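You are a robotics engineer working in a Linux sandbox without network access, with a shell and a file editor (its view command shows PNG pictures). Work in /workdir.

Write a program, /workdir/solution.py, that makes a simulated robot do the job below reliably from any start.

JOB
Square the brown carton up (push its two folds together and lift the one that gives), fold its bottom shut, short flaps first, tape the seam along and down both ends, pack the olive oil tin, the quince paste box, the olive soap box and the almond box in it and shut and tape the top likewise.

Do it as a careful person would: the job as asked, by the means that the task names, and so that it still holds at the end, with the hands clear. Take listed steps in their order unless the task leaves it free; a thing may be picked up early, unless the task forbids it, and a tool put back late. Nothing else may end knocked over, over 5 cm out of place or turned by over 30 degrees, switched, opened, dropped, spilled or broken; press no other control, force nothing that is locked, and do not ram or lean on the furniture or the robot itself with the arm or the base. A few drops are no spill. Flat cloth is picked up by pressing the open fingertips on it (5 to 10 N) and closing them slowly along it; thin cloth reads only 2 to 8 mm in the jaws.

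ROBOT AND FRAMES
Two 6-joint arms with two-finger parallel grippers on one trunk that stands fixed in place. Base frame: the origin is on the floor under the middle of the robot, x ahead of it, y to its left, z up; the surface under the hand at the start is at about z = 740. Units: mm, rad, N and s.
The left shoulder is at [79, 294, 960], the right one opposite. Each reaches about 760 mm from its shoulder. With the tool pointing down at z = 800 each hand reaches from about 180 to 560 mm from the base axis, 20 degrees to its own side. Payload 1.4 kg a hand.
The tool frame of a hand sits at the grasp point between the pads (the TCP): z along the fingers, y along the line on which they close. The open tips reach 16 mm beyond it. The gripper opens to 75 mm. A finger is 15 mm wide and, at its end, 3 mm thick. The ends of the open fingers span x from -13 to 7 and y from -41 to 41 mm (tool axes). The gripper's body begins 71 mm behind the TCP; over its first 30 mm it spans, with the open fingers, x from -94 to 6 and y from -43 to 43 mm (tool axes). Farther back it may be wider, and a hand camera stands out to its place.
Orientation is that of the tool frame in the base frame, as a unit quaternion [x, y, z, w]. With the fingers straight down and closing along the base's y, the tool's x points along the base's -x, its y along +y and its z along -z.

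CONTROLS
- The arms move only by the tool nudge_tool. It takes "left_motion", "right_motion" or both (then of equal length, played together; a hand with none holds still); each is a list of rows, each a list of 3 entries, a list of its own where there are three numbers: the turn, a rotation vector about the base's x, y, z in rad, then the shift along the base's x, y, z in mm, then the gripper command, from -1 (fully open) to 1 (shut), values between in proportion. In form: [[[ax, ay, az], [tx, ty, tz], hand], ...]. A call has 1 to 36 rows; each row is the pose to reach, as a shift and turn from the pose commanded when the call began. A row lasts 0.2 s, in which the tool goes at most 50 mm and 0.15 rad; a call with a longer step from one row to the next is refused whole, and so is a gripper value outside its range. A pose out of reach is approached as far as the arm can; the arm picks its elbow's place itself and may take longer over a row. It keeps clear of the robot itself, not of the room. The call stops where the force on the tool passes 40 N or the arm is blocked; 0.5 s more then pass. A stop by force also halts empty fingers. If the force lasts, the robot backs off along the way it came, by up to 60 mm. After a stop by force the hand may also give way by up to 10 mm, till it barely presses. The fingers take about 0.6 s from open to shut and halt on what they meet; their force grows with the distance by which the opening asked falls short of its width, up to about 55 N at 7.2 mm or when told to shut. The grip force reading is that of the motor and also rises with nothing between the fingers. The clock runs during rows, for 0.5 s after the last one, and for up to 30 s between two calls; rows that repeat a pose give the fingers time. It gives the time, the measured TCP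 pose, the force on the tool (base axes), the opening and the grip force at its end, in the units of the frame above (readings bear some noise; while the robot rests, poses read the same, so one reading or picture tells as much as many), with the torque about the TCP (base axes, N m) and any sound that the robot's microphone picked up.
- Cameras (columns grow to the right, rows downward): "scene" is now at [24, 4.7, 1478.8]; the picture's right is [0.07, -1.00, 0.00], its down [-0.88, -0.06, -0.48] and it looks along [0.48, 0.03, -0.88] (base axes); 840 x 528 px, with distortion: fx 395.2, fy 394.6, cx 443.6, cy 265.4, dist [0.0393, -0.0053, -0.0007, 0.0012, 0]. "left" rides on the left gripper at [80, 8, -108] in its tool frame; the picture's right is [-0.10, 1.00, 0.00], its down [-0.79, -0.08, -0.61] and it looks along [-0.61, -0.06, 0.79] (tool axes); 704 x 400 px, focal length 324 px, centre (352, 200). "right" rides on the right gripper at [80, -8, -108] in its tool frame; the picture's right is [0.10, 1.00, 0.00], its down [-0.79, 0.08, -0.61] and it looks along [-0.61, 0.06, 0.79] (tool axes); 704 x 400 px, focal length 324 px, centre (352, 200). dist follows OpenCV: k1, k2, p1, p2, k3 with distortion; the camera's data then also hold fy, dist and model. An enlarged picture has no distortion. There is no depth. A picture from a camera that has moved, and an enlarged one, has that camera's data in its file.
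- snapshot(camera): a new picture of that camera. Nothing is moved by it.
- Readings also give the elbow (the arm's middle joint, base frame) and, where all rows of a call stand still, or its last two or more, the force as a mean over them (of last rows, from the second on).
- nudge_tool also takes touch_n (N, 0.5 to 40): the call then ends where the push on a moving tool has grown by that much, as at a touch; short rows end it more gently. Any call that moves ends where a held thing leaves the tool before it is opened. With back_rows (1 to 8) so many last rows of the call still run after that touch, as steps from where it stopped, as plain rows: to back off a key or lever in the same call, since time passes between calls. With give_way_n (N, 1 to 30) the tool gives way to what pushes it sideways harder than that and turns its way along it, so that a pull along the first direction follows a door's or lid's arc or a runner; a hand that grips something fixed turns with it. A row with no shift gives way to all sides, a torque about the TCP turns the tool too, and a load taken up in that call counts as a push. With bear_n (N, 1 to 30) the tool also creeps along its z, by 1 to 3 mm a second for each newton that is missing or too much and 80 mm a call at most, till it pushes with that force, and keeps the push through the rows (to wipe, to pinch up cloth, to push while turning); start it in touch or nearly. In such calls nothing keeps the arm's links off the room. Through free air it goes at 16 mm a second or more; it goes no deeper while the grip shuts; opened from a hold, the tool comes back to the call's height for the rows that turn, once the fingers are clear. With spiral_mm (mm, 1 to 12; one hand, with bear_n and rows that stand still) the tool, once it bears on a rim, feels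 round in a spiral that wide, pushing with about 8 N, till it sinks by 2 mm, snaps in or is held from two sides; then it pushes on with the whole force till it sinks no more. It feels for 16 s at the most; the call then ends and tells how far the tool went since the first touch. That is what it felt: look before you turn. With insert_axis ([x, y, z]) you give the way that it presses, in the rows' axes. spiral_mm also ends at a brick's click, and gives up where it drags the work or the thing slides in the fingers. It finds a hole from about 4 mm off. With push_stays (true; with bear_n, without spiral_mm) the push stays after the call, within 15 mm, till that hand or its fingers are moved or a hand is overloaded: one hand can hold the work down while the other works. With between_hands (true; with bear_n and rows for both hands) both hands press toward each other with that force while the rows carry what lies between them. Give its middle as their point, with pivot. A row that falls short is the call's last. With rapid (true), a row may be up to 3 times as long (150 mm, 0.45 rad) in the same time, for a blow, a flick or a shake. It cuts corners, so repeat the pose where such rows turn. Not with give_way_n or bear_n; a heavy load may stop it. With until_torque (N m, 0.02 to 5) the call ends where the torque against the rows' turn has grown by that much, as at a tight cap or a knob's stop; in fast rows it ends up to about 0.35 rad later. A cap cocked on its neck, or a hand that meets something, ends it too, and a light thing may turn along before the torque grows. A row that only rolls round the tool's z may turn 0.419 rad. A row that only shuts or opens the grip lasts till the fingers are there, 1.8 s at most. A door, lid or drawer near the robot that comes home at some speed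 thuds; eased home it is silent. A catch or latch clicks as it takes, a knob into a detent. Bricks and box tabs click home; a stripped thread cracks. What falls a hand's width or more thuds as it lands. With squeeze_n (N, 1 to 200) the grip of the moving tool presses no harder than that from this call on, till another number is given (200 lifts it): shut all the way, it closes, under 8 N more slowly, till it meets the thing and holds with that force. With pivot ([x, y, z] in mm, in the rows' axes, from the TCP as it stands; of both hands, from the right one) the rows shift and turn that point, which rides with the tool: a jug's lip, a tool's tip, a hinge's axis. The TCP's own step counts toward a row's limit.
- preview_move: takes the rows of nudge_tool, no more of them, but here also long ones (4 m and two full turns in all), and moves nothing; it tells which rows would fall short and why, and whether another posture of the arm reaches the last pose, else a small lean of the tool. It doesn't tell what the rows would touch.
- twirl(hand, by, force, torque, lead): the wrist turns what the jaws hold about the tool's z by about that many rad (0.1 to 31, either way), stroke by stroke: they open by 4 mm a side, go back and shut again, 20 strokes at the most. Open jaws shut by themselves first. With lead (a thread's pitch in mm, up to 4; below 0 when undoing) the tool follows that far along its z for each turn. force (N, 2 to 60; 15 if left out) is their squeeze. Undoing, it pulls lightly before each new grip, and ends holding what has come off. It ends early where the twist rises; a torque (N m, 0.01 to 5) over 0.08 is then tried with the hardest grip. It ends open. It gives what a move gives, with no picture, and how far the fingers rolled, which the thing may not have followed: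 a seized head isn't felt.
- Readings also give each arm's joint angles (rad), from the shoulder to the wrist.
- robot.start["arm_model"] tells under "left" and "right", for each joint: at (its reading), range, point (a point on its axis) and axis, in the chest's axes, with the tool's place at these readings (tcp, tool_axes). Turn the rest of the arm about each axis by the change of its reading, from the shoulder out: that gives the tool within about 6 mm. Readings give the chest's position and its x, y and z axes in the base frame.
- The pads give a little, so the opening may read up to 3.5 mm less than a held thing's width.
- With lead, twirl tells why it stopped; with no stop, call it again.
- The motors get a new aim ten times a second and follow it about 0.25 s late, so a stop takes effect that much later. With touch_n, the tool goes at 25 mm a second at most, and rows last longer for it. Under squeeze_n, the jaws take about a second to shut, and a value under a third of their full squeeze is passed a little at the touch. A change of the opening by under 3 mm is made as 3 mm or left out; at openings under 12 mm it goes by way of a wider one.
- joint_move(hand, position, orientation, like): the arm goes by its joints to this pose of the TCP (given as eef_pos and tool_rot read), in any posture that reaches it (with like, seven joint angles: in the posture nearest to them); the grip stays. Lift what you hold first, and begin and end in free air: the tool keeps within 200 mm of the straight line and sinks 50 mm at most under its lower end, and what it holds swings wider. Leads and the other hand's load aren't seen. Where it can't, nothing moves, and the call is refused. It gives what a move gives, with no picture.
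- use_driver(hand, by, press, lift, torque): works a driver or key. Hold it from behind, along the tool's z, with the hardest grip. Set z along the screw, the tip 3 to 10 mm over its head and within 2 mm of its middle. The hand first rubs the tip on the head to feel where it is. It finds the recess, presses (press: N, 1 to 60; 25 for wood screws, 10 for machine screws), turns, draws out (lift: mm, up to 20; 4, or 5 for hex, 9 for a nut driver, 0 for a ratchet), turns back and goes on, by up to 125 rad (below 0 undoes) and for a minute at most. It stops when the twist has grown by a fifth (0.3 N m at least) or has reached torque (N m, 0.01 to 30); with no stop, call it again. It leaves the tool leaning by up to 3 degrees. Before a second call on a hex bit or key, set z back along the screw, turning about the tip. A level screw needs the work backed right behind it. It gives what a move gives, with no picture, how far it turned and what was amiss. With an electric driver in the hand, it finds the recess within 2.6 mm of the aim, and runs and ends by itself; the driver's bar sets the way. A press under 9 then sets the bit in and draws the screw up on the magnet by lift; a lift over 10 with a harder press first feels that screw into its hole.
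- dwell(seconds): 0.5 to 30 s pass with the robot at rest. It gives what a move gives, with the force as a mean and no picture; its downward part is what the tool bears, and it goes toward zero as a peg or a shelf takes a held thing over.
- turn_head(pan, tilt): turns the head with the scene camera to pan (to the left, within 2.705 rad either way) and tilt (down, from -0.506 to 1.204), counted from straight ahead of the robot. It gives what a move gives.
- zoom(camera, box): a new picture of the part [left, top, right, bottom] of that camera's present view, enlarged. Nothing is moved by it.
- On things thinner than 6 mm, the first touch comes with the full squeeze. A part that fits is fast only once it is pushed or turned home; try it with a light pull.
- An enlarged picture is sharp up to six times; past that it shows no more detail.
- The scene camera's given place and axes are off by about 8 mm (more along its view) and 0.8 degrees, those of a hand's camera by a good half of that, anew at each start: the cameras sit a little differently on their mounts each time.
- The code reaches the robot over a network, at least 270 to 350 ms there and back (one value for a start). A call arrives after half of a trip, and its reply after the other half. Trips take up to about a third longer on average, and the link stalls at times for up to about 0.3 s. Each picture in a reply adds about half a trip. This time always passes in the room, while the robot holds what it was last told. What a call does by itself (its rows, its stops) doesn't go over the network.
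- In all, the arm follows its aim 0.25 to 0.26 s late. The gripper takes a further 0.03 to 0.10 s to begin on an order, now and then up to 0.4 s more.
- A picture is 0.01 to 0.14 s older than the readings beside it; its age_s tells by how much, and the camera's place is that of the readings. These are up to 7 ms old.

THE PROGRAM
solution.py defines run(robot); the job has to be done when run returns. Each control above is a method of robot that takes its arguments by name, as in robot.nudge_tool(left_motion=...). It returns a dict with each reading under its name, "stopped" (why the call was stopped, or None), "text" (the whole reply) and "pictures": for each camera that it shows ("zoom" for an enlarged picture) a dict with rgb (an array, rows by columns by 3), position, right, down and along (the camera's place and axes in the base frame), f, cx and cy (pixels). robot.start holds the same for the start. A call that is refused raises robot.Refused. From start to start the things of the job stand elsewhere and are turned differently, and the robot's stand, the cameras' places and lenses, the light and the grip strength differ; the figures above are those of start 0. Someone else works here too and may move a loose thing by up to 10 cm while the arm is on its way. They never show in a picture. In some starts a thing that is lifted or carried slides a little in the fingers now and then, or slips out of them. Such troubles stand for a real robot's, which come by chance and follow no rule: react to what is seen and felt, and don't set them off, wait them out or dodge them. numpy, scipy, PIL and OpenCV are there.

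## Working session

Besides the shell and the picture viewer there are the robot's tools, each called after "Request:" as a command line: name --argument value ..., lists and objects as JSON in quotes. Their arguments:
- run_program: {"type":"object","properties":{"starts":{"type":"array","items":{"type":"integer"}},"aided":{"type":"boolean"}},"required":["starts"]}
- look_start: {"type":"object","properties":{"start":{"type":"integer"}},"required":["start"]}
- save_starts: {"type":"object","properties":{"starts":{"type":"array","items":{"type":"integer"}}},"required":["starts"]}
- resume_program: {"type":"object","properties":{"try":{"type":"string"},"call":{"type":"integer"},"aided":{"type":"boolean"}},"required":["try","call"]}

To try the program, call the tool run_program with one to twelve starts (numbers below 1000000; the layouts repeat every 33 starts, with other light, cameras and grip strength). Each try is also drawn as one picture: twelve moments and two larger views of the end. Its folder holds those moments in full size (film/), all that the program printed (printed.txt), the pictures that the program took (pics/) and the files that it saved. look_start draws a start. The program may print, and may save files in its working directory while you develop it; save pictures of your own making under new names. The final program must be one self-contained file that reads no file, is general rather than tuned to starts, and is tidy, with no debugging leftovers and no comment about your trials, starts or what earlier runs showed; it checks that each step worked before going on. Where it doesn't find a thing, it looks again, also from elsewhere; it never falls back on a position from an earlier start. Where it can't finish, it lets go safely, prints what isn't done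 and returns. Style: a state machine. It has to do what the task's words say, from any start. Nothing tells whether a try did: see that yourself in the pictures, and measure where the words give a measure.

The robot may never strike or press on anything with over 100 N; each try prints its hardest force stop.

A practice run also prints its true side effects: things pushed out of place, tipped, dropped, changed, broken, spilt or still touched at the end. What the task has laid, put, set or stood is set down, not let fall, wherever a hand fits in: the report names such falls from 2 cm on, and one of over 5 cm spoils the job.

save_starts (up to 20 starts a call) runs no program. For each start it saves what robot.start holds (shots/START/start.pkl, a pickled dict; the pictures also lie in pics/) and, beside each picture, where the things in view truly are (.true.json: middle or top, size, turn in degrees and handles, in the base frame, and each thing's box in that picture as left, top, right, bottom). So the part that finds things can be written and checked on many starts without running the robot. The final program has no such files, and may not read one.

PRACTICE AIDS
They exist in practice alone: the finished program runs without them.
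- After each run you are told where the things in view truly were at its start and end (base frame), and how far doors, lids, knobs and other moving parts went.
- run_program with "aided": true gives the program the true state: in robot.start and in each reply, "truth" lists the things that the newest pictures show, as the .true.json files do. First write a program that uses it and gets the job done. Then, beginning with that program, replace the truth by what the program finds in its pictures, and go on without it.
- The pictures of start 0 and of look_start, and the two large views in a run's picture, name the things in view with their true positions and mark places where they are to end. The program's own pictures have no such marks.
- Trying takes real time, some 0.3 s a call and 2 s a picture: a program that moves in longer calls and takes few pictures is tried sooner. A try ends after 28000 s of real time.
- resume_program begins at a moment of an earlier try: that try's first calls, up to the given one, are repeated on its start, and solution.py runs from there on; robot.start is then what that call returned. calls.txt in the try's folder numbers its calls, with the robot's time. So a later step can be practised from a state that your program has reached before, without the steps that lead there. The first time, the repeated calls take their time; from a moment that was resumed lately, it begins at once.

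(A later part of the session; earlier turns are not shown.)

```bash
cd /workdir; cat src/a_base.py src/b_pic.py
```

```text
"""Squares up the brown carton, tapes its bottom, packs the four goods and tapes its top.

Lengths are in mm, forces in N and angles in degrees, all in the robot's base frame unless said otherwise.
"""
import re
from collections import Counter
from contextlib import suppress
from itertools import product
from typing import NamedTuple

import cv2
import numpy as np
from scipy import ndimage
from scipy.optimize import least_squares
from scipy.spatial.transform import Rotation

# ---------------------------------------------------------------------------------------------- geometry

TABLE = 740.0
X, Y, Z = np.eye(3)
SIDE = {'left': 1.0, 'right': -1.0}
ramp = np.interp


class Trouble(Exception):
    """A step did not go as planned."""


def vec(*values):
    return np.array(values, float)


def norm(v):
    return float(np.linalg.norm(v))


def unit(v):
    return np.asarray(v, float) / norm(v)


def sin(angle):
    return np.sin(np.radians(angle))


def cos(angle):
    return np.cos(np.radians(angle))


def bearing(v):
    return float(np.degrees(np.arctan2(v[1], v[0])))


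def wrap(angle, period=360):
    return (angle + period / 2) % period - period / 2


def rot_x(angle):
    c, s = cos(angle), sin(angle)
    return np.array([[1, 0, 0], [0, c, -s], [0, s, c]])


def rot_y(angle):
    c, s = cos(angle), sin(angle)
    return np.array([[c, 0, s], [0, 1, 0], [-s, 0, c]])


def rot_z(angle):
    c, s = cos(angle), sin(angle)
    return np.array([[c, -s, 0], [s, c, 0], [0, 0, 1]])


def rot(axis, angle):
    return Rotation.from_rotvec(unit(axis) * np.radians(angle)).as_matrix()


def rotvec(matrix):
    return Rotation.from_matrix(matrix).as_rotvec()


class Place(NamedTuple):
    """Where the middle of a thing is, seen from above, and how the thing is turned."""
    x: float
    y: float
    yaw: float

    @property
    def xy(self):
        return vec(self.x, self.y)

    @property
    def R(self):
        return rot_z(self.yaw)

    def at(self, x, y, z):
        """The point with these coordinates in the thing's axes; z is the height over the floor."""
        return vec(self.x, self.y, 0) + self.R @ vec(x, y, z)

    def local(self, points):
        return (np.asarray(points) - vec(self.x, self.y, 0)) @ self.R

    def shifted(self, x, y, yaw=0.0):
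        return Place(*self.at(x, y, 0)[:2], self.yaw + yaw)

    def toward(self, other, share):
        return Place(*(np.array(self) + (np.array(other) - np.array(self)) * share))

    def near(self, other, mm, degrees):
        return norm(self.xy - other.xy) <= mm and abs(wrap(self.yaw - other.yaw, 180)) <= degrees


class Pose(NamedTuple):
    """A pose of the tool and the opening of its fingers (None: as it is)."""
    p: np.ndarray
    R: np.ndarray
    gap: float = None

    def moved(self, shift):
        return self._replace(p=self.p + shift)

    def opened(self, gap):
        return self._replace(gap=gap)

    @property
    def tips(self):
        return self.p + self.R[:, 2] * TIP


# ---------------------------------------------------------------------------------------------- the arms

TIP = 16.0
OPEN, SHUT = 75.0, 0.0
DOWN = rot_y(180)
SHOULDER = {hand: vec(60, 300 * side, 960) for hand, side in SIDE.items()}
UPPER_ARM, FOREARM, WRIST = 264.0, np.hypot(245, 60), 74.0
ELBOW_BEND = bearing((245, 60))
LEAST_BEND = 16.0  # With a straighter elbow, the force readings run wild.
HAND = vec(44, 0, 166.3)
JOINT_MIN = np.degrees([-2.583, -1.536, 0.035, -1.536, 0.035, -2.059])
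JOINT_MAX = np.degrees([3.019, 2.059, 3.054, 1.536, 3.107, 2.059])
JOINT_STIFFNESS = np.radians([80, 80, 80, 10, 10, 10])  # N m a degree


def forward(hand, q):
    """The tool's pose at these joint angles, and the places of shoulder, elbow and wrist."""
    mirror = -SIDE[hand]
    base = rot_z(mirror * q[0])
    shoulder = SHOULDER[hand] + base @ X * 20
    elbow = shoulder + base @ rot_y(q[1]) @ Z * UPPER_ARM
    wrist = elbow + base @ rot_y(q[1] + q[2] - ELBOW_BEND) @ Z * FOREARM
    pitched = base @ rot_y(q[1] + q[2] + q[3])
    centre = wrist + pitched @ Z * WRIST
    R = pitched @ rot_x(mirror * (q[4] - 90)) @ rot_z(mirror * q[5])
    return Pose(centre + R @ HAND, R), (shoulder, elbow, wrist, centre)


def inverse(hand, pose):
    """Joint angles for a pose (None if it is too far) and the degrees left to the nearest limit."""
    mirror = -SIDE[hand]
    d = pose.p - pose.R @ HAND - SHOULDER[hand]
    swing = bearing(d)
    M = rot_z(-swing) @ pose.R
    pitch = wrap(bearing((M[2, 2], M[0, 2])) - 123) + 123
    yaw = -np.degrees(np.arcsin(np.clip(M[1, 2], -1, 1)))
    roll = bearing((rot_x(-yaw) @ rot_y(-pitch) @ M)[:, 0])
    out, up = norm(d[:2]) - 20 - WRIST * sin(pitch), d[2] - WRIST * cos(pitch)
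    lack = np.hypot(out, up) - UPPER_ARM - FOREARM
    if lack > 0:
        return None, -LEAST_BEND - lack
    bend = np.degrees(np.arccos(max(-1, (out ** 2 + up ** 2 - UPPER_ARM ** 2 - FOREARM ** 2)
                                    / (2 * UPPER_ARM * FOREARM))))
    lift = bearing((up, out)) - bearing((UPPER_ARM + FOREARM * cos(bend), FOREARM * sin(bend)))
    elbow = bend + ELBOW_BEND
    q = vec(mirror * swing, lift, elbow, pitch - lift - elbow, mirror * yaw + 90, mirror * roll)
    return q, min(np.min(q - JOINT_MIN), np.min(JOINT_MAX - q), bend - LEAST_BEND)


def margin(hand, pose):
    return inverse(hand, pose)[1]


def reachable(hand, pose):
    """The pose itself, or one near it that the arm can take."""
    q, left = inverse(hand, pose)
    if left >= 1.7:
        return pose
    while q is None or q[2] - ELBOW_BEND < LEAST_BEND + 2:
        pose = pose.moved(-2 * unit(pose.p - pose.R @ HAND - SHOULDER[hand]))
        q, left = inverse(hand, pose)
    return forward(hand, np.clip(q, JOINT_MIN + 1.8, JOINT_MAX - 1.8))[0].opened(pose.gap)


def loaded(hand, pose, *loads):
    """The command under which the soft arm rests at the pose while it exerts the loads (force, point)."""
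    pose = reachable(hand, pose)
    q = inverse(hand, pose)[0]
    force = sum(f for f, _ in loads)
    moment = sum(np.cross(point - pose.p, f) for f, point in loads)
    torques = []
    for step in np.degrees(np.eye(6) * 1e-5):
        other = forward(hand, q + step)[0]
        torques.append(((other.p - pose.p) @ force + rotvec(other.R @ pose.R.T) @ moment) / 1e-2)
    return forward(hand, q + vec(*torques) / JOINT_STIFFNESS)[0].opened(pose.gap)


def tips_at(point, R, gap=None):
    return Pose(point - R[:, 2] * TIP, R, gap)


def pressing(hand, point, R, force, gap=None):
    """The command that makes the fingertips push with a force at a point."""
    return loaded(hand, tips_at(point, R, gap), (force, point))


def aim(heading, tilt, lean=0.0):
    """The tool tilted from straight down toward a heading, and leaned sideways."""
    return rot_z(heading) @ rot_x(lean) @ rot_y(-tilt) @ DOWN


def outward(hand, point):
    return bearing(point[:2] - SHOULDER[hand][:2])


def upright(hand, point, R, least=0.0, spare=7.0):
    """R, tilted away from the shoulder as little as it takes to put the fingertips at a point."""
    axis = -rot_z(outward(hand, point)) @ Y
    for tilt in np.arange(least, 72):
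        tilted = rot(axis, tilt) @ R
        if margin(hand, tips_at(point, tilted)) > spare:
            break
    return tilted


def hull(pose):
    """Points on the outline of a hand."""
    half = (OPEN if pose.gap is None else pose.gap) / 2 + 3
    points = [(-44 + 40 * cos(a), 40 * sin(a), z) for a in range(0, 360, 60) for z in (-110, -170, -210)]
    for s in (-1, 1):
        for t in (0, 0.3, 0.6, 1):
            points += [(-13 - 79 * t, s * (half + 10 * t), 16 - 70 * t), (7, s * (half + 28 * t), 16 - 76 * t)]
        points += [(x, 43 * s, z) for x in (-94, -44, 6) for z in (-73, -101)]
        points += [(x, 30 * s, z) for x in (65, 100) for z in (-105, -140)]
    return pose.p + np.array(points) @ pose.R.T


class Arms:
    """Moves the hands along waypoints and keeps track of what they were last told."""

    def __init__(self, robot):
        self.robot = robot
        self.reply = robot.start
        self.told = {hand: self.pose(hand) for hand in SIDE}
        self.adrift, self.sounds = set(), set()

    def pose(self, hand):
        return Pose(vec(*self.reply[hand + '_eef_pos']),
                    Rotation.from_quat(self.reply[hand + '_tool_rot']).as_matrix(), self.gap(hand))

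    def gap(self, hand):
        return self.reply[hand + '_grip_width']

    def force(self, hand):
        return vec(*self.reply[hand + '_contact_force'])

    def heard(self):
        """The sounds of the tape since this was last asked."""
        sounds, self.sounds = self.sounds, set()
        return sounds

    def lag(self, hand):
        return self.told[hand].p - self.pose(hand).p

    def move(self, paths, speed=150, turn=35, hold=0, **options):
        """Takes each hand through its pose or list of poses, in step, and rests for `hold` rows."""
        rows = self._rows(paths, min(speed * 0.2, 48), min(turn * 0.2, 8.3), hold)
        while any(rows.values()):
            motions = {hand + '_motion': [self._row(hand, pose) for pose in poses[:36]] for hand, poses in rows.items()}
            try:
                self.reply = self.robot.nudge_tool(**motions, **options)
            except self.robot.Refused as refusal:
                raise Trouble(f'a move was refused: {refusal}')
            self.sounds.update(re.findall(r'\b(?:rip|snap)\b', self.reply['text']))
            short = re.search(r'out of reach.*?row (\d+).*?short by ([\d.]+) mm', self.reply['text'])
            done = int(short[1]) if short else 36
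            self.told.update({hand: poses[:done][-1] for hand, poses in rows.items()})
            rows = {hand: poses[done:] for hand, poses in rows.items()}
            if self.reply['stopped']:
                self.told = {hand: self.pose(hand).opened(pose.gap) for hand, pose in self.told.items()}
                self.adrift.update(SIDE)
                raise Trouble(self.reply['stopped'])
            if short:
                self.adrift.update(rows)
                if float(short[2]) > 25:
                    raise Trouble('a pose was out of reach')

    def _row(self, hand, pose):
        start = self.told[hand]
        return [rotvec(pose.R @ start.R.T).tolist(), (pose.p - start.p).tolist(),
                float(np.clip(1 - 2 * pose.gap / OPEN, -1, 1))]

    def _rows(self, paths, step, turn, hold):
        paths = {hand: [path] if isinstance(path, Pose) else list(path) for hand, path in paths.items()}
        last = {hand: self.told[hand] for hand in paths}
        rows = {hand: [] for hand in paths}
        for k in range(max(map(len, paths.values()))):
            goals = {hand: reachable(hand, path[min(k, len(path) - 1)]) for hand, path in paths.items()}
            turns = {hand: rotvec(goals[hand].R @ last[hand].R.T) for hand in paths}
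            count = int(np.ceil(max(0.5, *(norm(goals[hand].p - last[hand].p) / step for hand in paths),
                                    *(np.degrees(norm(v)) / turn for v in turns.values()))))
            for hand, goal in goals.items():
                start = last[hand]
                gap = start.gap if goal.gap is None else goal.gap
                for share in np.arange(1, count + 1) / count:
                    R = Rotation.from_rotvec(turns[hand] * share).as_matrix() @ start.R
                    rows[hand].append(reachable(hand, Pose(start.p + (goal.p - start.p) * share, R, gap)))
                last[hand] = goal.opened(gap)
        return {hand: poses + poses[-1:] * hold for hand, poses in rows.items()}

    def grip(self, gaps, hold=3, squeeze=200):
        self.move({hand: self.told[hand].opened(gap) for hand, gap in gaps.items()}, hold=hold, squeeze_n=squeeze)

    def anchor(self, hand):
        """Makes the command known again after a stop; the hand must be in free air."""
        if hand in self.adrift:
            pose = self.told[hand]
            self.reply = self.robot.joint_move(hand=hand, position=pose.p.tolist(),
                                               orientation=Rotation.from_matrix(pose.R).as_quat().tolist())
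            self.adrift.discard(hand)

    def travel(self, goals, height, speed=200, turn=41, hold=1, **options):
        """Takes the hands to their goals by way of the joints, lifted over `height` (a function of points)."""
        self.move({hand: self._arch(hand, goal, height) for hand, goal in goals.items()}, speed, turn, hold, **options)

    def _arch(self, hand, goal, height, steps=12):
        start = self.told[hand]
        q0, q1 = (inverse(hand, reachable(hand, pose))[0] for pose in (start, goal))
        gap = start.gap if goal.gap is None else goal.gap
        poses = [forward(hand, q0 + (q1 - q0) * share)[0].opened(gap) for share in np.linspace(0, 1, steps + 1)]
        lifts = vec(*(max(0, np.max(height(points) - points[:, 2])) for points in map(hull, poses)))
        lifts[[0, -1]] = 0
        index = np.arange(steps + 1)
        for k in np.flatnonzero(lifts):
            lifts = np.maximum(lifts, ramp(index, [0, k, steps], [0, lifts[k], 0]))
        return [pose.moved(Z * lift) for pose, lift in zip(poses[1:], lifts[1:])]


def rest_pose(hand, heading):
    """A pose to the side, from which the arm hides nothing of the table."""
    heading *= SIDE[hand]
    return Pose(SHOULDER[hand] + rot_z(heading) @ vec(330, 0, 50), aim(heading, 25), SHUT)


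REST = {'left': rest_pose('left', 40), 'right': rest_pose('right', 50)}


# ---------------------------------------------------------------------------------------------- pictures

class Picture:
    """A picture with its camera. `mount` corrects the camera's pose: a shift and a turn in its own axes."""

    def __init__(self, data, mount=np.zeros(6)):
        self.data = data
        self.rgb = np.asarray(data['rgb'])
        axes = np.array([data['right'], data['down'], data['along']], float).T
        self.eye = vec(*data['position']) + axes @ mount[:3]
        self.axes = axes @ Rotation.from_rotvec(mount[3:], degrees=True).as_matrix()
        self.focal = vec(data['f'], data.get('fy', data['f']))
        self.centre = vec(data['cx'], data['cy'])
        self.lens = np.array(data.get('dist', np.zeros(5)), float)

    def project(self, points):
        d = (np.asarray(points) - self.eye) @ self.axes
        x, y = (np.clip(d[..., k] / np.maximum(d[..., 2], 1), -2, 2) for k in (0, 1))
        k1, k2, p1, p2, k3 = self.lens
        r = x * x + y * y
        scale = 1 + r * (k1 + r * (k2 + r * k3))
        return self.centre + self.focal * np.stack([x * scale + 2 * p1 * x * y + p2 * (r + 2 * x * x),
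                                                    y * scale + p1 * (r + 2 * y * y) + 2 * p2 * x * y], -1)

    def rays(self, pixels):
        flat = cv2.undistortPoints(((np.reshape(pixels, (-1, 1, 2)) - self.centre) / self.focal), np.eye(3), self.lens)
        return np.c_[flat[:, 0], np.ones(len(flat))] @ self.axes.T

    def on_level(self, pixels, z):
        rays = self.rays(pixels)
        return self.eye + rays * (z - self.eye[2]) / rays[:, 2:]

    def inside(self, pixels, border=1):
        return np.all((pixels >= border) & (pixels < vec(*self.rgb.shape[1::-1]) - 1 - border), -1)

    def sample(self, points, image=None):
        """The picture's colours (or another image's values) at points in space; black outside."""
        pixels = self.project(points).astype(np.float32)
        flat = pixels.reshape(-1, pixels.shape[-2], 2)
        values = cv2.remap(self.rgb if image is None else image, flat, None, cv2.INTER_LINEAR)
        return values.reshape(pixels.shape[:-1] + values.shape[2:])


class Grid:
    """A raster over the table, seen from above: rows run toward the robot and columns to its right."""

    def __init__(self, far, near, left, right, step):
        self.corner, self.step = vec(far, left), step
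        self.xy = np.stack(np.meshgrid(np.arange(far, near, -step), np.arange(left, right, -step), indexing='ij'), -1)

    def level(self, z):
        return np.concatenate([self.xy, np.full(self.xy.shape[:2] + (1,), z)], -1)

    def point(self, pixels):
        return self.corner - np.asarray(pixels, float)[..., ::-1] * self.step

    def pixel(self, xy):
        return ((self.corner - np.asarray(xy)[..., :2]) / self.step)[..., ::-1]
```

```bash
cd /workdir; cat src/c_find.py
```

```text
def chroma(rgb):
    rgb = rgb.astype(np.float32) + 10
    return np.log(rgb[..., [0, 2]] / rgb[..., 1:2])


def rise(value, low, high):
    return np.clip((value - low) / (high - low), 0, 1)


def disc(size):
    return cv2.getStructuringElement(cv2.MORPH_ELLIPSE, (int(size) | 1,) * 2)


WHITE_FROM_TABLE = vec(0.28, 0.06)
BENCH = Grid(1000, 150, 700, -900, 4)


def white_point(picture):
    """The chroma of white in this light, taken from the green table."""
    top = picture.sample(Grid(750, 350, 300, -500, 4).level(TABLE))
    colours = chroma(top[(top.max(-1) < 230) & (top.max(-1) > 40)])
    return np.median(colours[colours[:, 0] < -0.1], 0) + WHITE_FROM_TABLE


class View(Picture):
    """A picture that tells for each pixel, from 0 to 1, how well it fits the colours of the job."""

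    def __init__(self, data, mount, white):
        super().__init__(data, mount)
        smooth = cv2.GaussianBlur(self.rgb, (0, 0), 0.8)
        red, blue = np.moveaxis(chroma(smooth) - white.astype(np.float32), -1, 0)
        self.hue, self.strength = np.degrees(np.arctan2(blue, red)) % 360, np.hypot(red, blue)
        self.value = smooth.max(-1).astype(np.float32)
        self.burnt = rise(smooth.min(-1).astype(np.float32), 225, 245)
        self.table = self.tinted(165, 214, 0.09) * (1 - rise(self.strength, 0.5, 0.6))
        self.warm = self.tinted(268, 350, 0.13)
        self.pale = (1 - rise(self.strength, 0.1, 0.16)) * rise(self.value, 110, 140) * (1 - self.table)

    def tinted(self, low, high, strength):
        return (rise(self.hue, low - 5, low + 5) * rise(self.hue, high + 5, high - 5)
                * rise(self.strength, strength * 0.8, strength * 1.2) * rise(self.value, 15, 30))

    def mm(self, point):
        """Pixels to a millimetre at a point."""
        return self.focal[0] / ((point - self.eye) @ self.axes[:, 2])

    def cover(self, solids):
        """The window of the picture round some convex solids, and which of its pixels they cover."""
        outlines = [cv2.convexHull(np.round(self.project(points) * 8).astype(np.int32)) for points in solids]
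        corners = np.concatenate(outlines)[:, 0] // 8
        size = np.array(self.rgb.shape[1::-1])
        low = np.clip(corners.min(0), 0, size - 1)
        high = np.clip(corners.max(0) + 2, low + 1, size)
        mask = np.zeros((high - low)[::-1], np.uint8)
        for outline in outlines:
            cv2.fillConvexPoly(mask, outline - (low * 8).astype(np.int32), 1, shift=3)
        return np.s_[low[1]:high[1], low[0]:high[0]], mask

    def mask(self, solids, grow=0):
        full = np.zeros(self.rgb.shape[:2], np.uint8)
        if len(solids):
            window, mask = self.cover(solids)
            full[window] = mask
        return cv2.dilate(full, disc(2 * grow + 1)).astype(np.float32)

    def total(self, weights, solids):
        window, mask = self.cover(solids)
        return cv2.mean(weights[window], mask)[0] * cv2.countNonZero(mask)

    def share(self, weights, solids):
        window, mask = self.cover(solids)
        return cv2.mean(weights[window], mask)[0]

    def bared(self, before, solids):
        """The width of a band across the solids in which the table shows now, and did not before."""
        inner = self.mask(solids)
        change = np.abs(cv2.blur(self.rgb.astype(np.float32) - before.rgb, (5, 5))).max(-1)
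        area = np.sum(inner * self.table * (1 - before.tinted(160, 214, 0.05)) * rise(change, 8, 16))
        return area / np.sqrt(max(inner.sum(), 1)) / self.mm(solids[0][0])

    def around(self, weights, solids, width):
        """The mean weight in a band of some millimetres round the solids."""
        pixels = self.mm(solids[0][0])
        band = self.mask(solids, (width + 3) * pixels) - self.mask(solids, 3 * pixels)
        return float(np.sum(band * weights) / max(band.sum(), 1))


def climb(score, start, steps, rounds):
    """A local maximum of score, by steps along each parameter that are halved from round to round."""
    best, steps = np.array(start, float), np.array(steps, float)
    top = score(best)
    for _ in range(rounds):
        for _ in range(12):
            before = top
            for step in np.diag(steps)[steps > 0]:
                for trial in (best + step, best - step):
                    value = score(trial)
                    if value > top:
                        best, top = trial, value
                        break
            if top == before:
                break
        steps /= 2
    return top, best


def best_of(score, starts, steps, keep=4, rounds=5):
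    """The best maximum that is reached from the most promising starts."""
    starts = sorted(starts, key=lambda start: -score(np.array(start, float)))[:keep]
    rough = max((climb(score, start, steps, 2) for start in starts), key=lambda result: result[0])
    return climb(score, rough[1], np.array(steps) / 2, rounds - 1)[1]


def peaks(view, weights, z, size, count):
    """The places, at a height, round which most weight lies within a size."""
    dense = cv2.GaussianBlur(view.sample(BENCH.level(z), weights), (0, 0), size / BENCH.step / 3)
    found = []
    for _ in range(count):
        _, top, _, pixel = cv2.minMaxLoc(dense)
        if top > 0.05:
            found.append(BENCH.point(pixel))
            cv2.circle(dense, pixel, int(size / BENCH.step), 0, -1)
    return found


def block(low, high):
    return np.array([(x, y, z) for x in (low[0], high[0]) for y in (low[1], high[1]) for z in (low[2], high[2])], float)


def placed(place, solids):
    return [points @ place.R.T + vec(place.x, place.y, 0) for points in solids]


# ---------------------------------------------------------------------------------------------- table

def find_table(view):
    """The table's near left corner."""
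    green = (view.sample(BENCH.level(TABLE), view.table) > 0.5).astype(np.uint8)
    green = cv2.morphologyEx(cv2.morphologyEx(green, cv2.MORPH_CLOSE, disc(3)), cv2.MORPH_OPEN, disc(9))
    labels, _ = ndimage.label(green)
    sizes = np.bincount(labels.ravel())[1:] * BENCH.step ** 2
    top = np.isin(labels, np.flatnonzero(sizes > 200 ** 2) + 1)
    if not top.any():
        raise Trouble('the table is not in sight')
    near = np.percentile(np.where(top, BENCH.xy[..., 0], np.inf).min(0)[top.any(0)], 45)
    left = np.median(np.where(top, BENCH.xy[..., 1], -np.inf).max(1)[top.any(1) & (BENCH.xy[:, 0, 0] > near)])
    return vec(near, left)


def card_patch(left, right, low, high):
    """A part of the leaning card, counted from the middle of its foot."""
    return np.array([(0.83 * up, y, TABLE + up) for y in (left, right) for up in (low, high)])


CARD = card_patch(230, -230, -9, 243)
DRAWINGS = [card_patch(y + 37, y - 37, *row) for y in (-155, -51, 51, 155) for row in ((26, 66), (133, 177))]


def find_card(view, hidden):
    """The corners of the card with the drawings that stands behind the work, if there is one."""
    drawn = view.warm * (1 - hidden) - 0.6
    paper = 0.2 * view.pale - view.table - hidden

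    def score(values):
        place = Place(*values)
        return 3 * view.total(drawn, placed(place, DRAWINGS)) + view.total(paper, placed(place, [CARD]))

    starts = [(x, y, 0) for x in range(600, 900, 30) for y in range(-450, 100, 35)]
    place = Place(*best_of(score, starts, (16, 16, 5), keep=8))
    return placed(place, [CARD]) if view.share(drawn, placed(place, DRAWINGS)) > 0 else []


# ---------------------------------------------------------------------------------------------- goods

class Good(NamedTuple):
    name: str
    length: float
    width: float
    height: float

    def solid(self):
        return block((-self.length / 2, -self.width / 2, TABLE), (self.length / 2, self.width / 2, TABLE + self.height))

    def on_edge(self):
        return self._replace(width=self.height, height=self.width)


TIN = Good('olive oil tin', 114, 55, 38)
QUINCE = Good('quince paste box', 90, 56, 32)
SOAP = Good('olive soap box', 80, 52, 30)
ALMOND = Good('almond box', 88, 54, 38)
GOODS = (TIN, QUINCE, SOAP, ALMOND)


def good_colour(view, good):
    if good.name == ALMOND.name:
        return view.tinted(100, 160, 0.15)
    if good.name == TIN.name:
        return np.maximum(view.tinted(214, 270, 0.17), view.tinted(206, 270, 0.11) * rise(view.value, 150, 170))
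    if good.name == QUINCE.name:
        return view.tinted(275, 355, 0.38)
    bright = np.maximum(view.pale, view.burnt)
    glare = cv2.morphologyEx(bright, cv2.MORPH_OPEN, disc(80 * view.mm(vec(500, 0, TABLE))))
    cream = view.tinted(245, 350, 0.08) * (1 - rise(view.strength, 0.36, 0.46))
    return np.maximum(bright * (1 - cv2.dilate(glare, disc(9))), cream)


def find_good(view, good, hidden, seeds=None):
    """Where a good lies on the table. Pixels in `hidden` belong to other things."""
    own = good_colour(view, good) * (1 - hidden)
    weights = own - view.table * (1 - own) * (1 - hidden)

    def solids(values):
        return placed(Place(*values), [good.solid()])

    def fit(seed):
        values = best_of(lambda v: view.total(weights, solids(v)),
                         [(*seed, yaw) for yaw in range(0, 180, 15)], (10, 10, 12), keep=3)
        lettering = min(view.share(view.pale * (1 - own), solids(values)), 0.2)
        grade = view.share(weights, solids(values)) + lettering - view.around(own, solids(values), 12)
        return grade, Place(*values)

    if seeds is None:
        seeds = peaks(view, own, TABLE + good.height / 2, good.length, 5)
    return max(map(fit, seeds), default=(0, None), key=lambda result: result[0])


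# ---------------------------------------------------------------------------------------------- tape gun

def drum(x, y, radius, half):
    return np.array([(x + radius * cos(a), y + radius * sin(a), z) for a in range(0, 360, 20) for z in (-half, half)])


# The gun's axes: the origin in the middle of its roller, x along the handle, y toward the roll's side.
ROLL, HUB, ROLLER = drum(106, 62, 54, 25), drum(106, 62, 37, 25), drum(0, 0, 13, 28)
HANDLE = block((166, 26, -16), (291, 50, 16))
BAND_END = drum(0, 0, 13, 22)
BAND = np.concatenate([drum(0, 0, 13, 24), drum(100, 10, 1, 24), drum(61, 92, 1, 24)])
GUN_HEIGHT, GUN_CENTRE = 769.0, (141, -51)


def lying_gun(place):
    """The roller's place and the axes of a gun that lies on its side."""
    return vec(place.x, place.y, GUN_HEIGHT), place.R @ rot_x(180)


def gun_solids(place):
    roller, G = lying_gun(place)
    return [roller + points @ G.T for points in (ROLL, HANDLE, ROLLER)]


def find_gun(view, hidden):
    """The gun on the table: the place of its roller, turned along its handle."""
    orange = view.tinted(275, 355, 0.25) * (1 - hidden)
    green = view.tinted(185, 240, 0.34) * (1 - hidden)
    dark = rise(view.value, 90, 60) * (1 - view.table)
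    plain = view.table * (1 - green)
    parts = ((orange - plain, ROLL), (2 * (green - orange), HUB[::2]), (green - plain, HANDLE), (dark - plain, ROLLER))

    def origin(values):
        return Place(*values).shifted(-106, 62)

    def solids(values, points):
        roller, G = lying_gun(origin(values))
        return [roller + points @ G.T]

    def fit(seed):
        values = best_of(lambda v: sum(view.total(weights, solids(v, points)) for weights, points in parts),
                         [(*seed, yaw) for yaw in range(0, 360, 10)], (10, 10, 8), keep=3)
        return min(view.share(parts[0][0], solids(values, ROLL)) * 1.5, view.share(parts[2][0], solids(values, HANDLE))), origin(values)

    return max(map(fit, peaks(view, orange, GUN_HEIGHT, 110, 3)), default=(0, None), key=lambda result: result[0])


def find_roller(view, roller, G):
    """Where the roller of the held gun is, beginning from where it should be. The depth is taken as given."""
    orange, vivid = view.tinted(275, 355, 0.45), view.tinted(275, 355, 0.9)
    weights = orange - (1 - orange) * rise(view.value, 45, 70) - 0.2
    ray = unit(roller - view.eye)
    across = unit(np.cross(ray, Z))
    beyond = G.T @ unit(np.cross(ray, np.cross(ray, G @ (80, 50, 0)))) * 26
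    parts = ((weights, ROLL), (2 * weights, BAND), (4 * vivid, BAND_END), (-4 * vivid, BAND_END + beyond))

    def origin(values):
        return roller + across * values[0] + np.cross(ray, across) * values[1]

    def solids(values, points):
        return [origin(values) + points @ (rot(ray, values[2]) @ G).T]

    starts = [(x, y, 0) for x in range(-60, 61, 10) for y in range(-60, 61, 10)]
    values = best_of(lambda v: sum(view.total(weights, solids(v, points)) for weights, points in parts), starts, (5, 5, 3))
    return view.share(orange, solids(values, BAND)), origin(values)


# ---------------------------------------------------------------------------------------------- carton

# The carton's axes: y along its length. Its flaps are listed as near, far, left and right, and their angles
# count from upright (0) to shut (90).
HALF_LONG, HALF_WIDE, FLAP = 113.5, 78.0, 75.0
INWARD = (X, -X, -Y, Y)
FLAT = block((-126, -187, TABLE + 5), (126, 187, TABLE + 7))
SLITS = [block((x, 35, TABLE + 9), (x + 70, 39, TABLE + 9)) for x in (-123, 53)]
ON_SIDE = [block((-125, -HALF_LONG, TABLE), (53, HALF_LONG, TABLE + 2 * HALF_WIDE))]


def sleeve(opening):
    """The lying carton, opened up to an angle (90 is square)."""
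    bottom = block((-125, -HALF_LONG, TABLE), (125, HALF_LONG, TABLE))[::2]
    return [np.concatenate([bottom, bottom + 2 * HALF_WIDE * (Z * sin(opening) - Y * cos(opening))])]


def flap(index, top, angle):
    """The corners of a flap: the two on its hinge, then the two on its free edge."""
    inward = INWARD[index]
    depth, half = (HALF_WIDE - 1, HALF_LONG - 3) if index < 2 else (HALF_LONG - 1, HALF_WIDE - 4)
    hinge, along = Z * top - inward * depth, np.cross(Z, inward) * half
    edge = hinge + (Z * cos(angle) + inward * sin(angle)) * FLAP
    return np.array([hinge - along, hinge + along, edge + along, edge - along])


def standing(top, angles):
    return [block((-HALF_WIDE, -HALF_LONG, TABLE), (HALF_WIDE, HALF_LONG, top)),
            *(flap(index, top, angle) for index, angle in enumerate(angles))]


def fit_carton(view, hidden, shape, starts, steps=()):
    """Fits the outline of shape(*values) to the picture. Gives a grade, the place and the values."""
    own = view.warm * (1 - hidden)
    weights = own - view.table * (1 - hidden) - view.pale * (1 - view.burnt)

    def solids(values):
        return placed(Place(*values[:3]), shape(*values[3:]))

    values = best_of(lambda v: view.total(weights, solids(v)), starts, (12, 12, 6, *steps), rounds=6)
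    spoilt = view.share(view.table, solids(values)) + view.around(own, solids(values), 15)
    seen = view.share(np.maximum(view.warm, view.burnt), solids(values))
    return seen - 2 * spoilt, Place(*values[:3]), values[3:]


def tape_holds(view, carton, hinge):
    """Whether the tape, which is of a stronger colour than the card, lies along the seam and well down the left end."""
    def strength(x, y, z):
        return ndimage.map_coordinates(view.strength, view.project(carton.at(x, y, hinge + z)[None])[:, ::-1].T, order=1)[0]

    def excess(y, z):
        return min(strength(x, y, z) for x in (-6, 6)) - min(strength(x, y, z) for x in (-55, 55))

    return (all(excess(y, 4) > 0.07 for y in range(-104, 105, 13))
            and all(excess(HALF_LONG, z) > 0.18 for z in (-16, -24, -32)))


def find_flat(view, hidden):
    """The flat carton: its middle, turned so that y points to the fold of the upper short wall."""
    brown = view.warm * (1 - hidden) * (1 - rise(view.strength, 0.42, 0.55))
    starts = [(*seed, yaw) for seed in peaks(view, brown, TABLE, 300, 3) for yaw in range(0, 180, 10)]
    if not starts:
        return 0, None
    grade, place, _ = fit_carton(view, hidden, lambda: [FLAT], starts)
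    place = min((place, place.shifted(0, 0, 180)), key=lambda p: view.share(view.value, placed(p, SLITS)))
    return grade, place._replace(yaw=wrap(place.yaw))
```

```bash
cd /workdir; cat src/d_eyes.py src/e_plan.py
```

```text
# ---------------------------------------------------------------------------------------------- cameras

GRAIN = Grid(950, 180, 500, -700, 2)
HEAD_TILT = 0.96


def matches(first, second):
    """The pixels at which two pictures show the same specks of the table."""
    level = GRAIN.level(TABLE)
    tops = [picture.sample(level).astype(np.float32) for picture in (first, second)]
    logs = [np.log(top.mean(2) + 8) for top in tops]
    a, b = (np.clip(128 + 300 * (cv2.GaussianBlur(g, (0, 0), 1) - cv2.GaussianBlur(g, (0, 0), 6)), 0, 255)
            .astype(np.uint8) for g in logs)
    red, green, blue = np.moveaxis(tops[0], -1, 0)
    table = ((green > red * 1.12) & (blue > red * 1.05) & (green > blue * 0.95)).astype(np.float32)
    usable = cv2.blur(table, (17, 17)) > 0.8
    for picture in (first, second):
        usable &= picture.inside(picture.project(level), 15)
    specks = cv2.goodFeaturesToTrack(a, 400, 0.02, 6, mask=usable.astype(np.uint8), blockSize=7)
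    if specks is None:
        raise Trouble('the table is not in sight')
    there, found, _ = cv2.calcOpticalFlowPyrLK(a, b, specks, None, winSize=(17, 17), maxLevel=2)
    back, again, _ = cv2.calcOpticalFlowPyrLK(b, a, there, None, winSize=(17, 17), maxLevel=2)
    good = (found & again).ravel().astype(bool) & (np.linalg.norm((back - specks)[:, 0], axis=1) < 0.3)
    return [picture.project(np.c_[GRAIN.point(pixels[good, 0]), np.full(good.sum(), TABLE)])
            for picture, pixels in ((first, specks), (second, there))]


def find_mount(first, others):
    """How the scene camera sits on the head, from pictures of the table with the head turned."""
    pairs = [matches(first, other) for other in others]

    def misfit(mount):
        base = Picture(first.data, mount)
        errors = [(Picture(other.data, mount).project(base.on_level(here, TABLE)) - there).ravel()
                  for other, (here, there) in zip(others, pairs) if len(here)]
        return np.concatenate(errors + [0.3 * mount / vec(8, 8, 12, 1, 1, 1)])

    rough = least_squares(misfit, np.zeros(6), loss='soft_l1', f_scale=0.3).x
    return least_squares(misfit, rough, loss='cauchy', f_scale=0.3).x


class Eyes:
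    """Takes pictures with the scene camera."""

    def __init__(self, robot):
        self.robot = robot
        self.mount = np.zeros(6)
        self.white = self.head = self.whole = self.box = self.last = None

    def picture(self, pan, tilt=HEAD_TILT):
        if self.head != (pan, tilt):
            self.robot.turn_head(pan=pan, tilt=tilt)
            self.head = pan, tilt
        self.whole = Picture(self.robot.snapshot(camera='scene')['pictures']['scene'], self.mount)
        return self.whole

    def calibrate(self):
        self.mount = np.zeros(6)
        *others, first = (self.picture(*head) for head in ((0.5, 1.07), (-0.5, 1.07), (0.0, 0.75), (0.0, 1.07)))
        self.mount = find_mount(first, others)
        self.white = white_point(first)

    def view(self, pan=0.0):
        self.box, self.last = None, View(self.picture(pan).data, self.mount, self.white)
        return self.last

    def close_up(self, points, border=40):
        """An enlarged view that shows the points and some millimetres round them."""
        points = np.concatenate([points + shift for shift in block([-border] * 3, [border] * 3)])
        for pan in (0.0, np.radians(bearing(points.mean(0)))):
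            if self.head != (pan, HEAD_TILT):
                self.picture(pan)
            pixels = self.whole.project(points)
            if self.whole.inside(pixels).all():
                break
        frame = vec(*self.whole.rgb.shape[1::-1])
        size = frame * np.clip(np.max(np.ptp(pixels, axis=0) / frame), 0.2, 1)
        low = np.clip((pixels.min(0) + pixels.max(0) - size) / 2, 0, frame - size)
        self.box = [int(value) for value in (*low, *(low + size))]
        return self.again()

    def again(self):
        """The last view, taken anew."""
        if not self.box:
            return self.view(self.head[0])
        self.last = View(self.robot.zoom(camera='scene', box=self.box)['pictures']['zoom'], self.mount, self.white)
        return self.last


# ---------------------------------------------------------------------------------------------- making room

PACKING = Place(420, 12, 0)


class Patch(NamedTuple):
    """A rectangle on the table, or an array of them."""
    x: np.ndarray
    y: np.ndarray
    yaw: np.ndarray
    half_x: np.ndarray
    half_y: np.ndarray

    def extent(self, heading):
        return self.half_x * abs(cos(heading - self.yaw)) + self.half_y * abs(sin(heading - self.yaw))

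    def gap(self, other):
        headings = (self.yaw, self.yaw + 90, other.yaw, other.yaw + 90)
        return np.max(np.broadcast_arrays(*(abs((other.x - self.x) * cos(h) + (other.y - self.y) * sin(h))
                                            - self.extent(h) - other.extent(h) for h in headings)), 0)

    def clear_of(self, others, room):
        return np.all([self.gap(other) > room for other in others], 0)


def good_patch(good, place):
    return Patch(*place, good.length / 2 + 2, good.width / 2)


def flat_patch(place):
    return Patch(*place, 126, 187)


def next_good(goods):
    """The first of them in the order of packing."""
    return min(goods, key=GOODS.index)


def left_reach(place):
    return np.hypot(place.x - SHOULDER['left'][0], place.y - SHOULDER['left'][1])


class Shift(NamedTuple):
    """One good is to be carried or, where the fingers can't take it, dragged to a place."""
    good: Good
    goal: Place
    carried: bool


class Parking:
    """Plans how the goods get out of the way of the work, to where the left hand can take them for packing.

    Its tests take a place or an array of places, and some millimetres to spare.
    """

    def __init__(self, corner, work, carton, tall):
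        self.corner, self.carton, self.tall = corner, carton, tall
        self.work_area = [Patch(500, -320, 0, 500, 500), Patch(work.x - 5, work.y, 0, 105, 295)] if work else []
        self.rng = np.random.default_rng(0)
        self.shifts, self.expected = [], {}

    def parked(self, good, place, spare=0):
        return good_patch(good, place).clear_of(self.work_area, spare)

    def graspable(self, good, place, others, spare=0):
        reach = left_reach(place)
        return ((reach > 230 + spare) & (reach < 510 - spare) & Patch(*place, 36, 48).clear_of(others, spare)
                & Patch(*place, 105, 70).clear_of(self.tall, spare))

    def packable(self, good, place, others, spare=0):
        carton = Patch(*PACKING, HALF_WIDE, HALF_LONG + 5)
        return self.graspable(good, place, others, spare) & Patch(*place, 105, 70).clear_of([carton], spare)

    def rim(self, good, place):
        """How far the middle half of a good is from the table's edges."""
        patch = good_patch(good, place)
        return np.minimum(place.x - self.corner[0] - patch.extent(0) / 2, self.corner[1] - place.y - patch.extent(90) / 2)

    def draggable(self, good, start, goal, others):
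        way = np.degrees(np.arctan2(goal.y - start.y, goal.x - start.x))
        patch = good_patch(good, start)
        distance = np.hypot(goal.x - start.x, goal.y - start.y)
        length = distance + patch.extent(way)
        lane = Patch(start.x + cos(way) * length / 2, start.y + sin(way) * length / 2, way, length / 2,
                     np.maximum(patch.extent(way + 90), good_patch(good, goal).extent(way + 90)))
        return lane.clear_of(others + [self.carton], 2) & (distance > 35) & (abs(left_reach(goal) - 470) < 210)

    @staticmethod
    def others(good, places):
        return [good_patch(other, place) for other, place in places.items() if other != good]

    def some_shift(self, good, places, count=400):
        """A shift of a good to a place that is picked by chance among the useful ones."""
        start, others = places[good], self.others(good, places)
        carried = bool(self.graspable(good, start, others)) and self.rng.random() < 0.85
        x, y = self.rng.uniform(self.corner[0], 700, count), self.rng.uniform(-50, self.corner[1], count)
        swing = np.degrees(np.arctan2(y - SHOULDER['left'][1], x - SHOULDER['left'][0])) - outward('left', start.xy)
        goals = Place(x, y, self.rng.choice([90, 90, 90, 0, 45, 135], count) if carried else start.yaw + swing)
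        spare = 6 if carried else 14
        graspable = self.graspable(good, goals, others, spare)
        rim = self.rim(good, goals)
        possible = ((rim > 18) & good_patch(good, goals).clear_of(others + [self.carton], 6 + spare)
                    & (graspable if carried else self.draggable(good, start, goals, others)))
        worth = (2 * self.parked(good, goals, spare) + 0.8 * graspable + 0.4 * self.packable(good, goals, others, spare)
                 + self.rng.uniform(0, 0.5) * rise(rim, 20, 70) + self.rng.normal(0, 0.002, 2) @ np.array(goals[:2]))
        if not possible.any():
            return None
        best = np.argmax(np.where(possible, worth, -np.inf))
        return Shift(good, Place(*(float(values[best]) for values in goals)), carried)

    def unready(self, places, spare):
        """The goods that are in the way, or the next one to be packed if it can't be taken."""
        first = next_good(places)
        return ([good for good, place in places.items() if not self.parked(good, place, spare)]
                or [first][:not self.packable(first, places[first], self.others(first, places), spare)])

    def later_shifts(self, places):
        places, count = dict(places), 0
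        for good in [good for good in GOODS if good in places]:
            count += not self.packable(good, places[good], self.others(good, places), 3)
            del places[good]
        return count

    def plan(self, places, tries=150):
        """The shortest series of shifts that was found."""
        best, lowest = None, np.inf
        for attempt in range(8 * tries):
            now, shifts, cost = dict(places), [], 0.0
            while (unready := self.unready(now, 5)) and cost + len(unready) < min(lowest, 14):
                choice = unready if self.rng.random() < 0.85 else list(now)
                shift = self.some_shift(choice[self.rng.integers(len(choice))], now)
                if shift:
                    cost += ((1 if shift.carried else 1.2) + norm(shift.goal.xy - now[shift.good].xy) / 2000
                             + 0.5 * rise(self.rim(shift.good, shift.goal), 60, 20))
                    now[shift.good] = shift.goal
                    shifts.append(shift)
                elif self.rng.random() < 0.2:
                    break
            if not unready and (cost := cost + 1.2 * self.later_shifts(now)) < lowest:
                best, lowest = shifts, cost
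            if best is not None and attempt >= tries:
                return best
        raise Trouble('there is no room to put the goods aside')

    def next_shift(self, places):
        """What to do next, or None if all is ready. A plan is kept as long as the goods lie as it expects."""
        if not self.unready(places, -3):
            return None
        if not (self.shifts and all(place.near(self.expected[good], 10, 12) for good, place in places.items())):
            self.shifts, self.expected = self.plan(places), dict(places)
        shift = self.shifts.pop(0)
        self.expected[shift.good] = shift.goal
        return shift


def flat_route(start, goal, far, right):
    """Places that lead the flat carton toward a goal, with its edges kept short of `far` and left of `right`."""
    goal = goal._replace(yaw=start.yaw + np.clip(goal.yaw - start.yaw, -48, 48))
    route = [start.toward(goal, share) for share in np.linspace(0.15, 1, 7)]
    return [Place(min(place.x, far - flat_patch(place).extent(0)), max(place.y, right + flat_patch(place).extent(90)),
                  place.yaw) for place in route]
```

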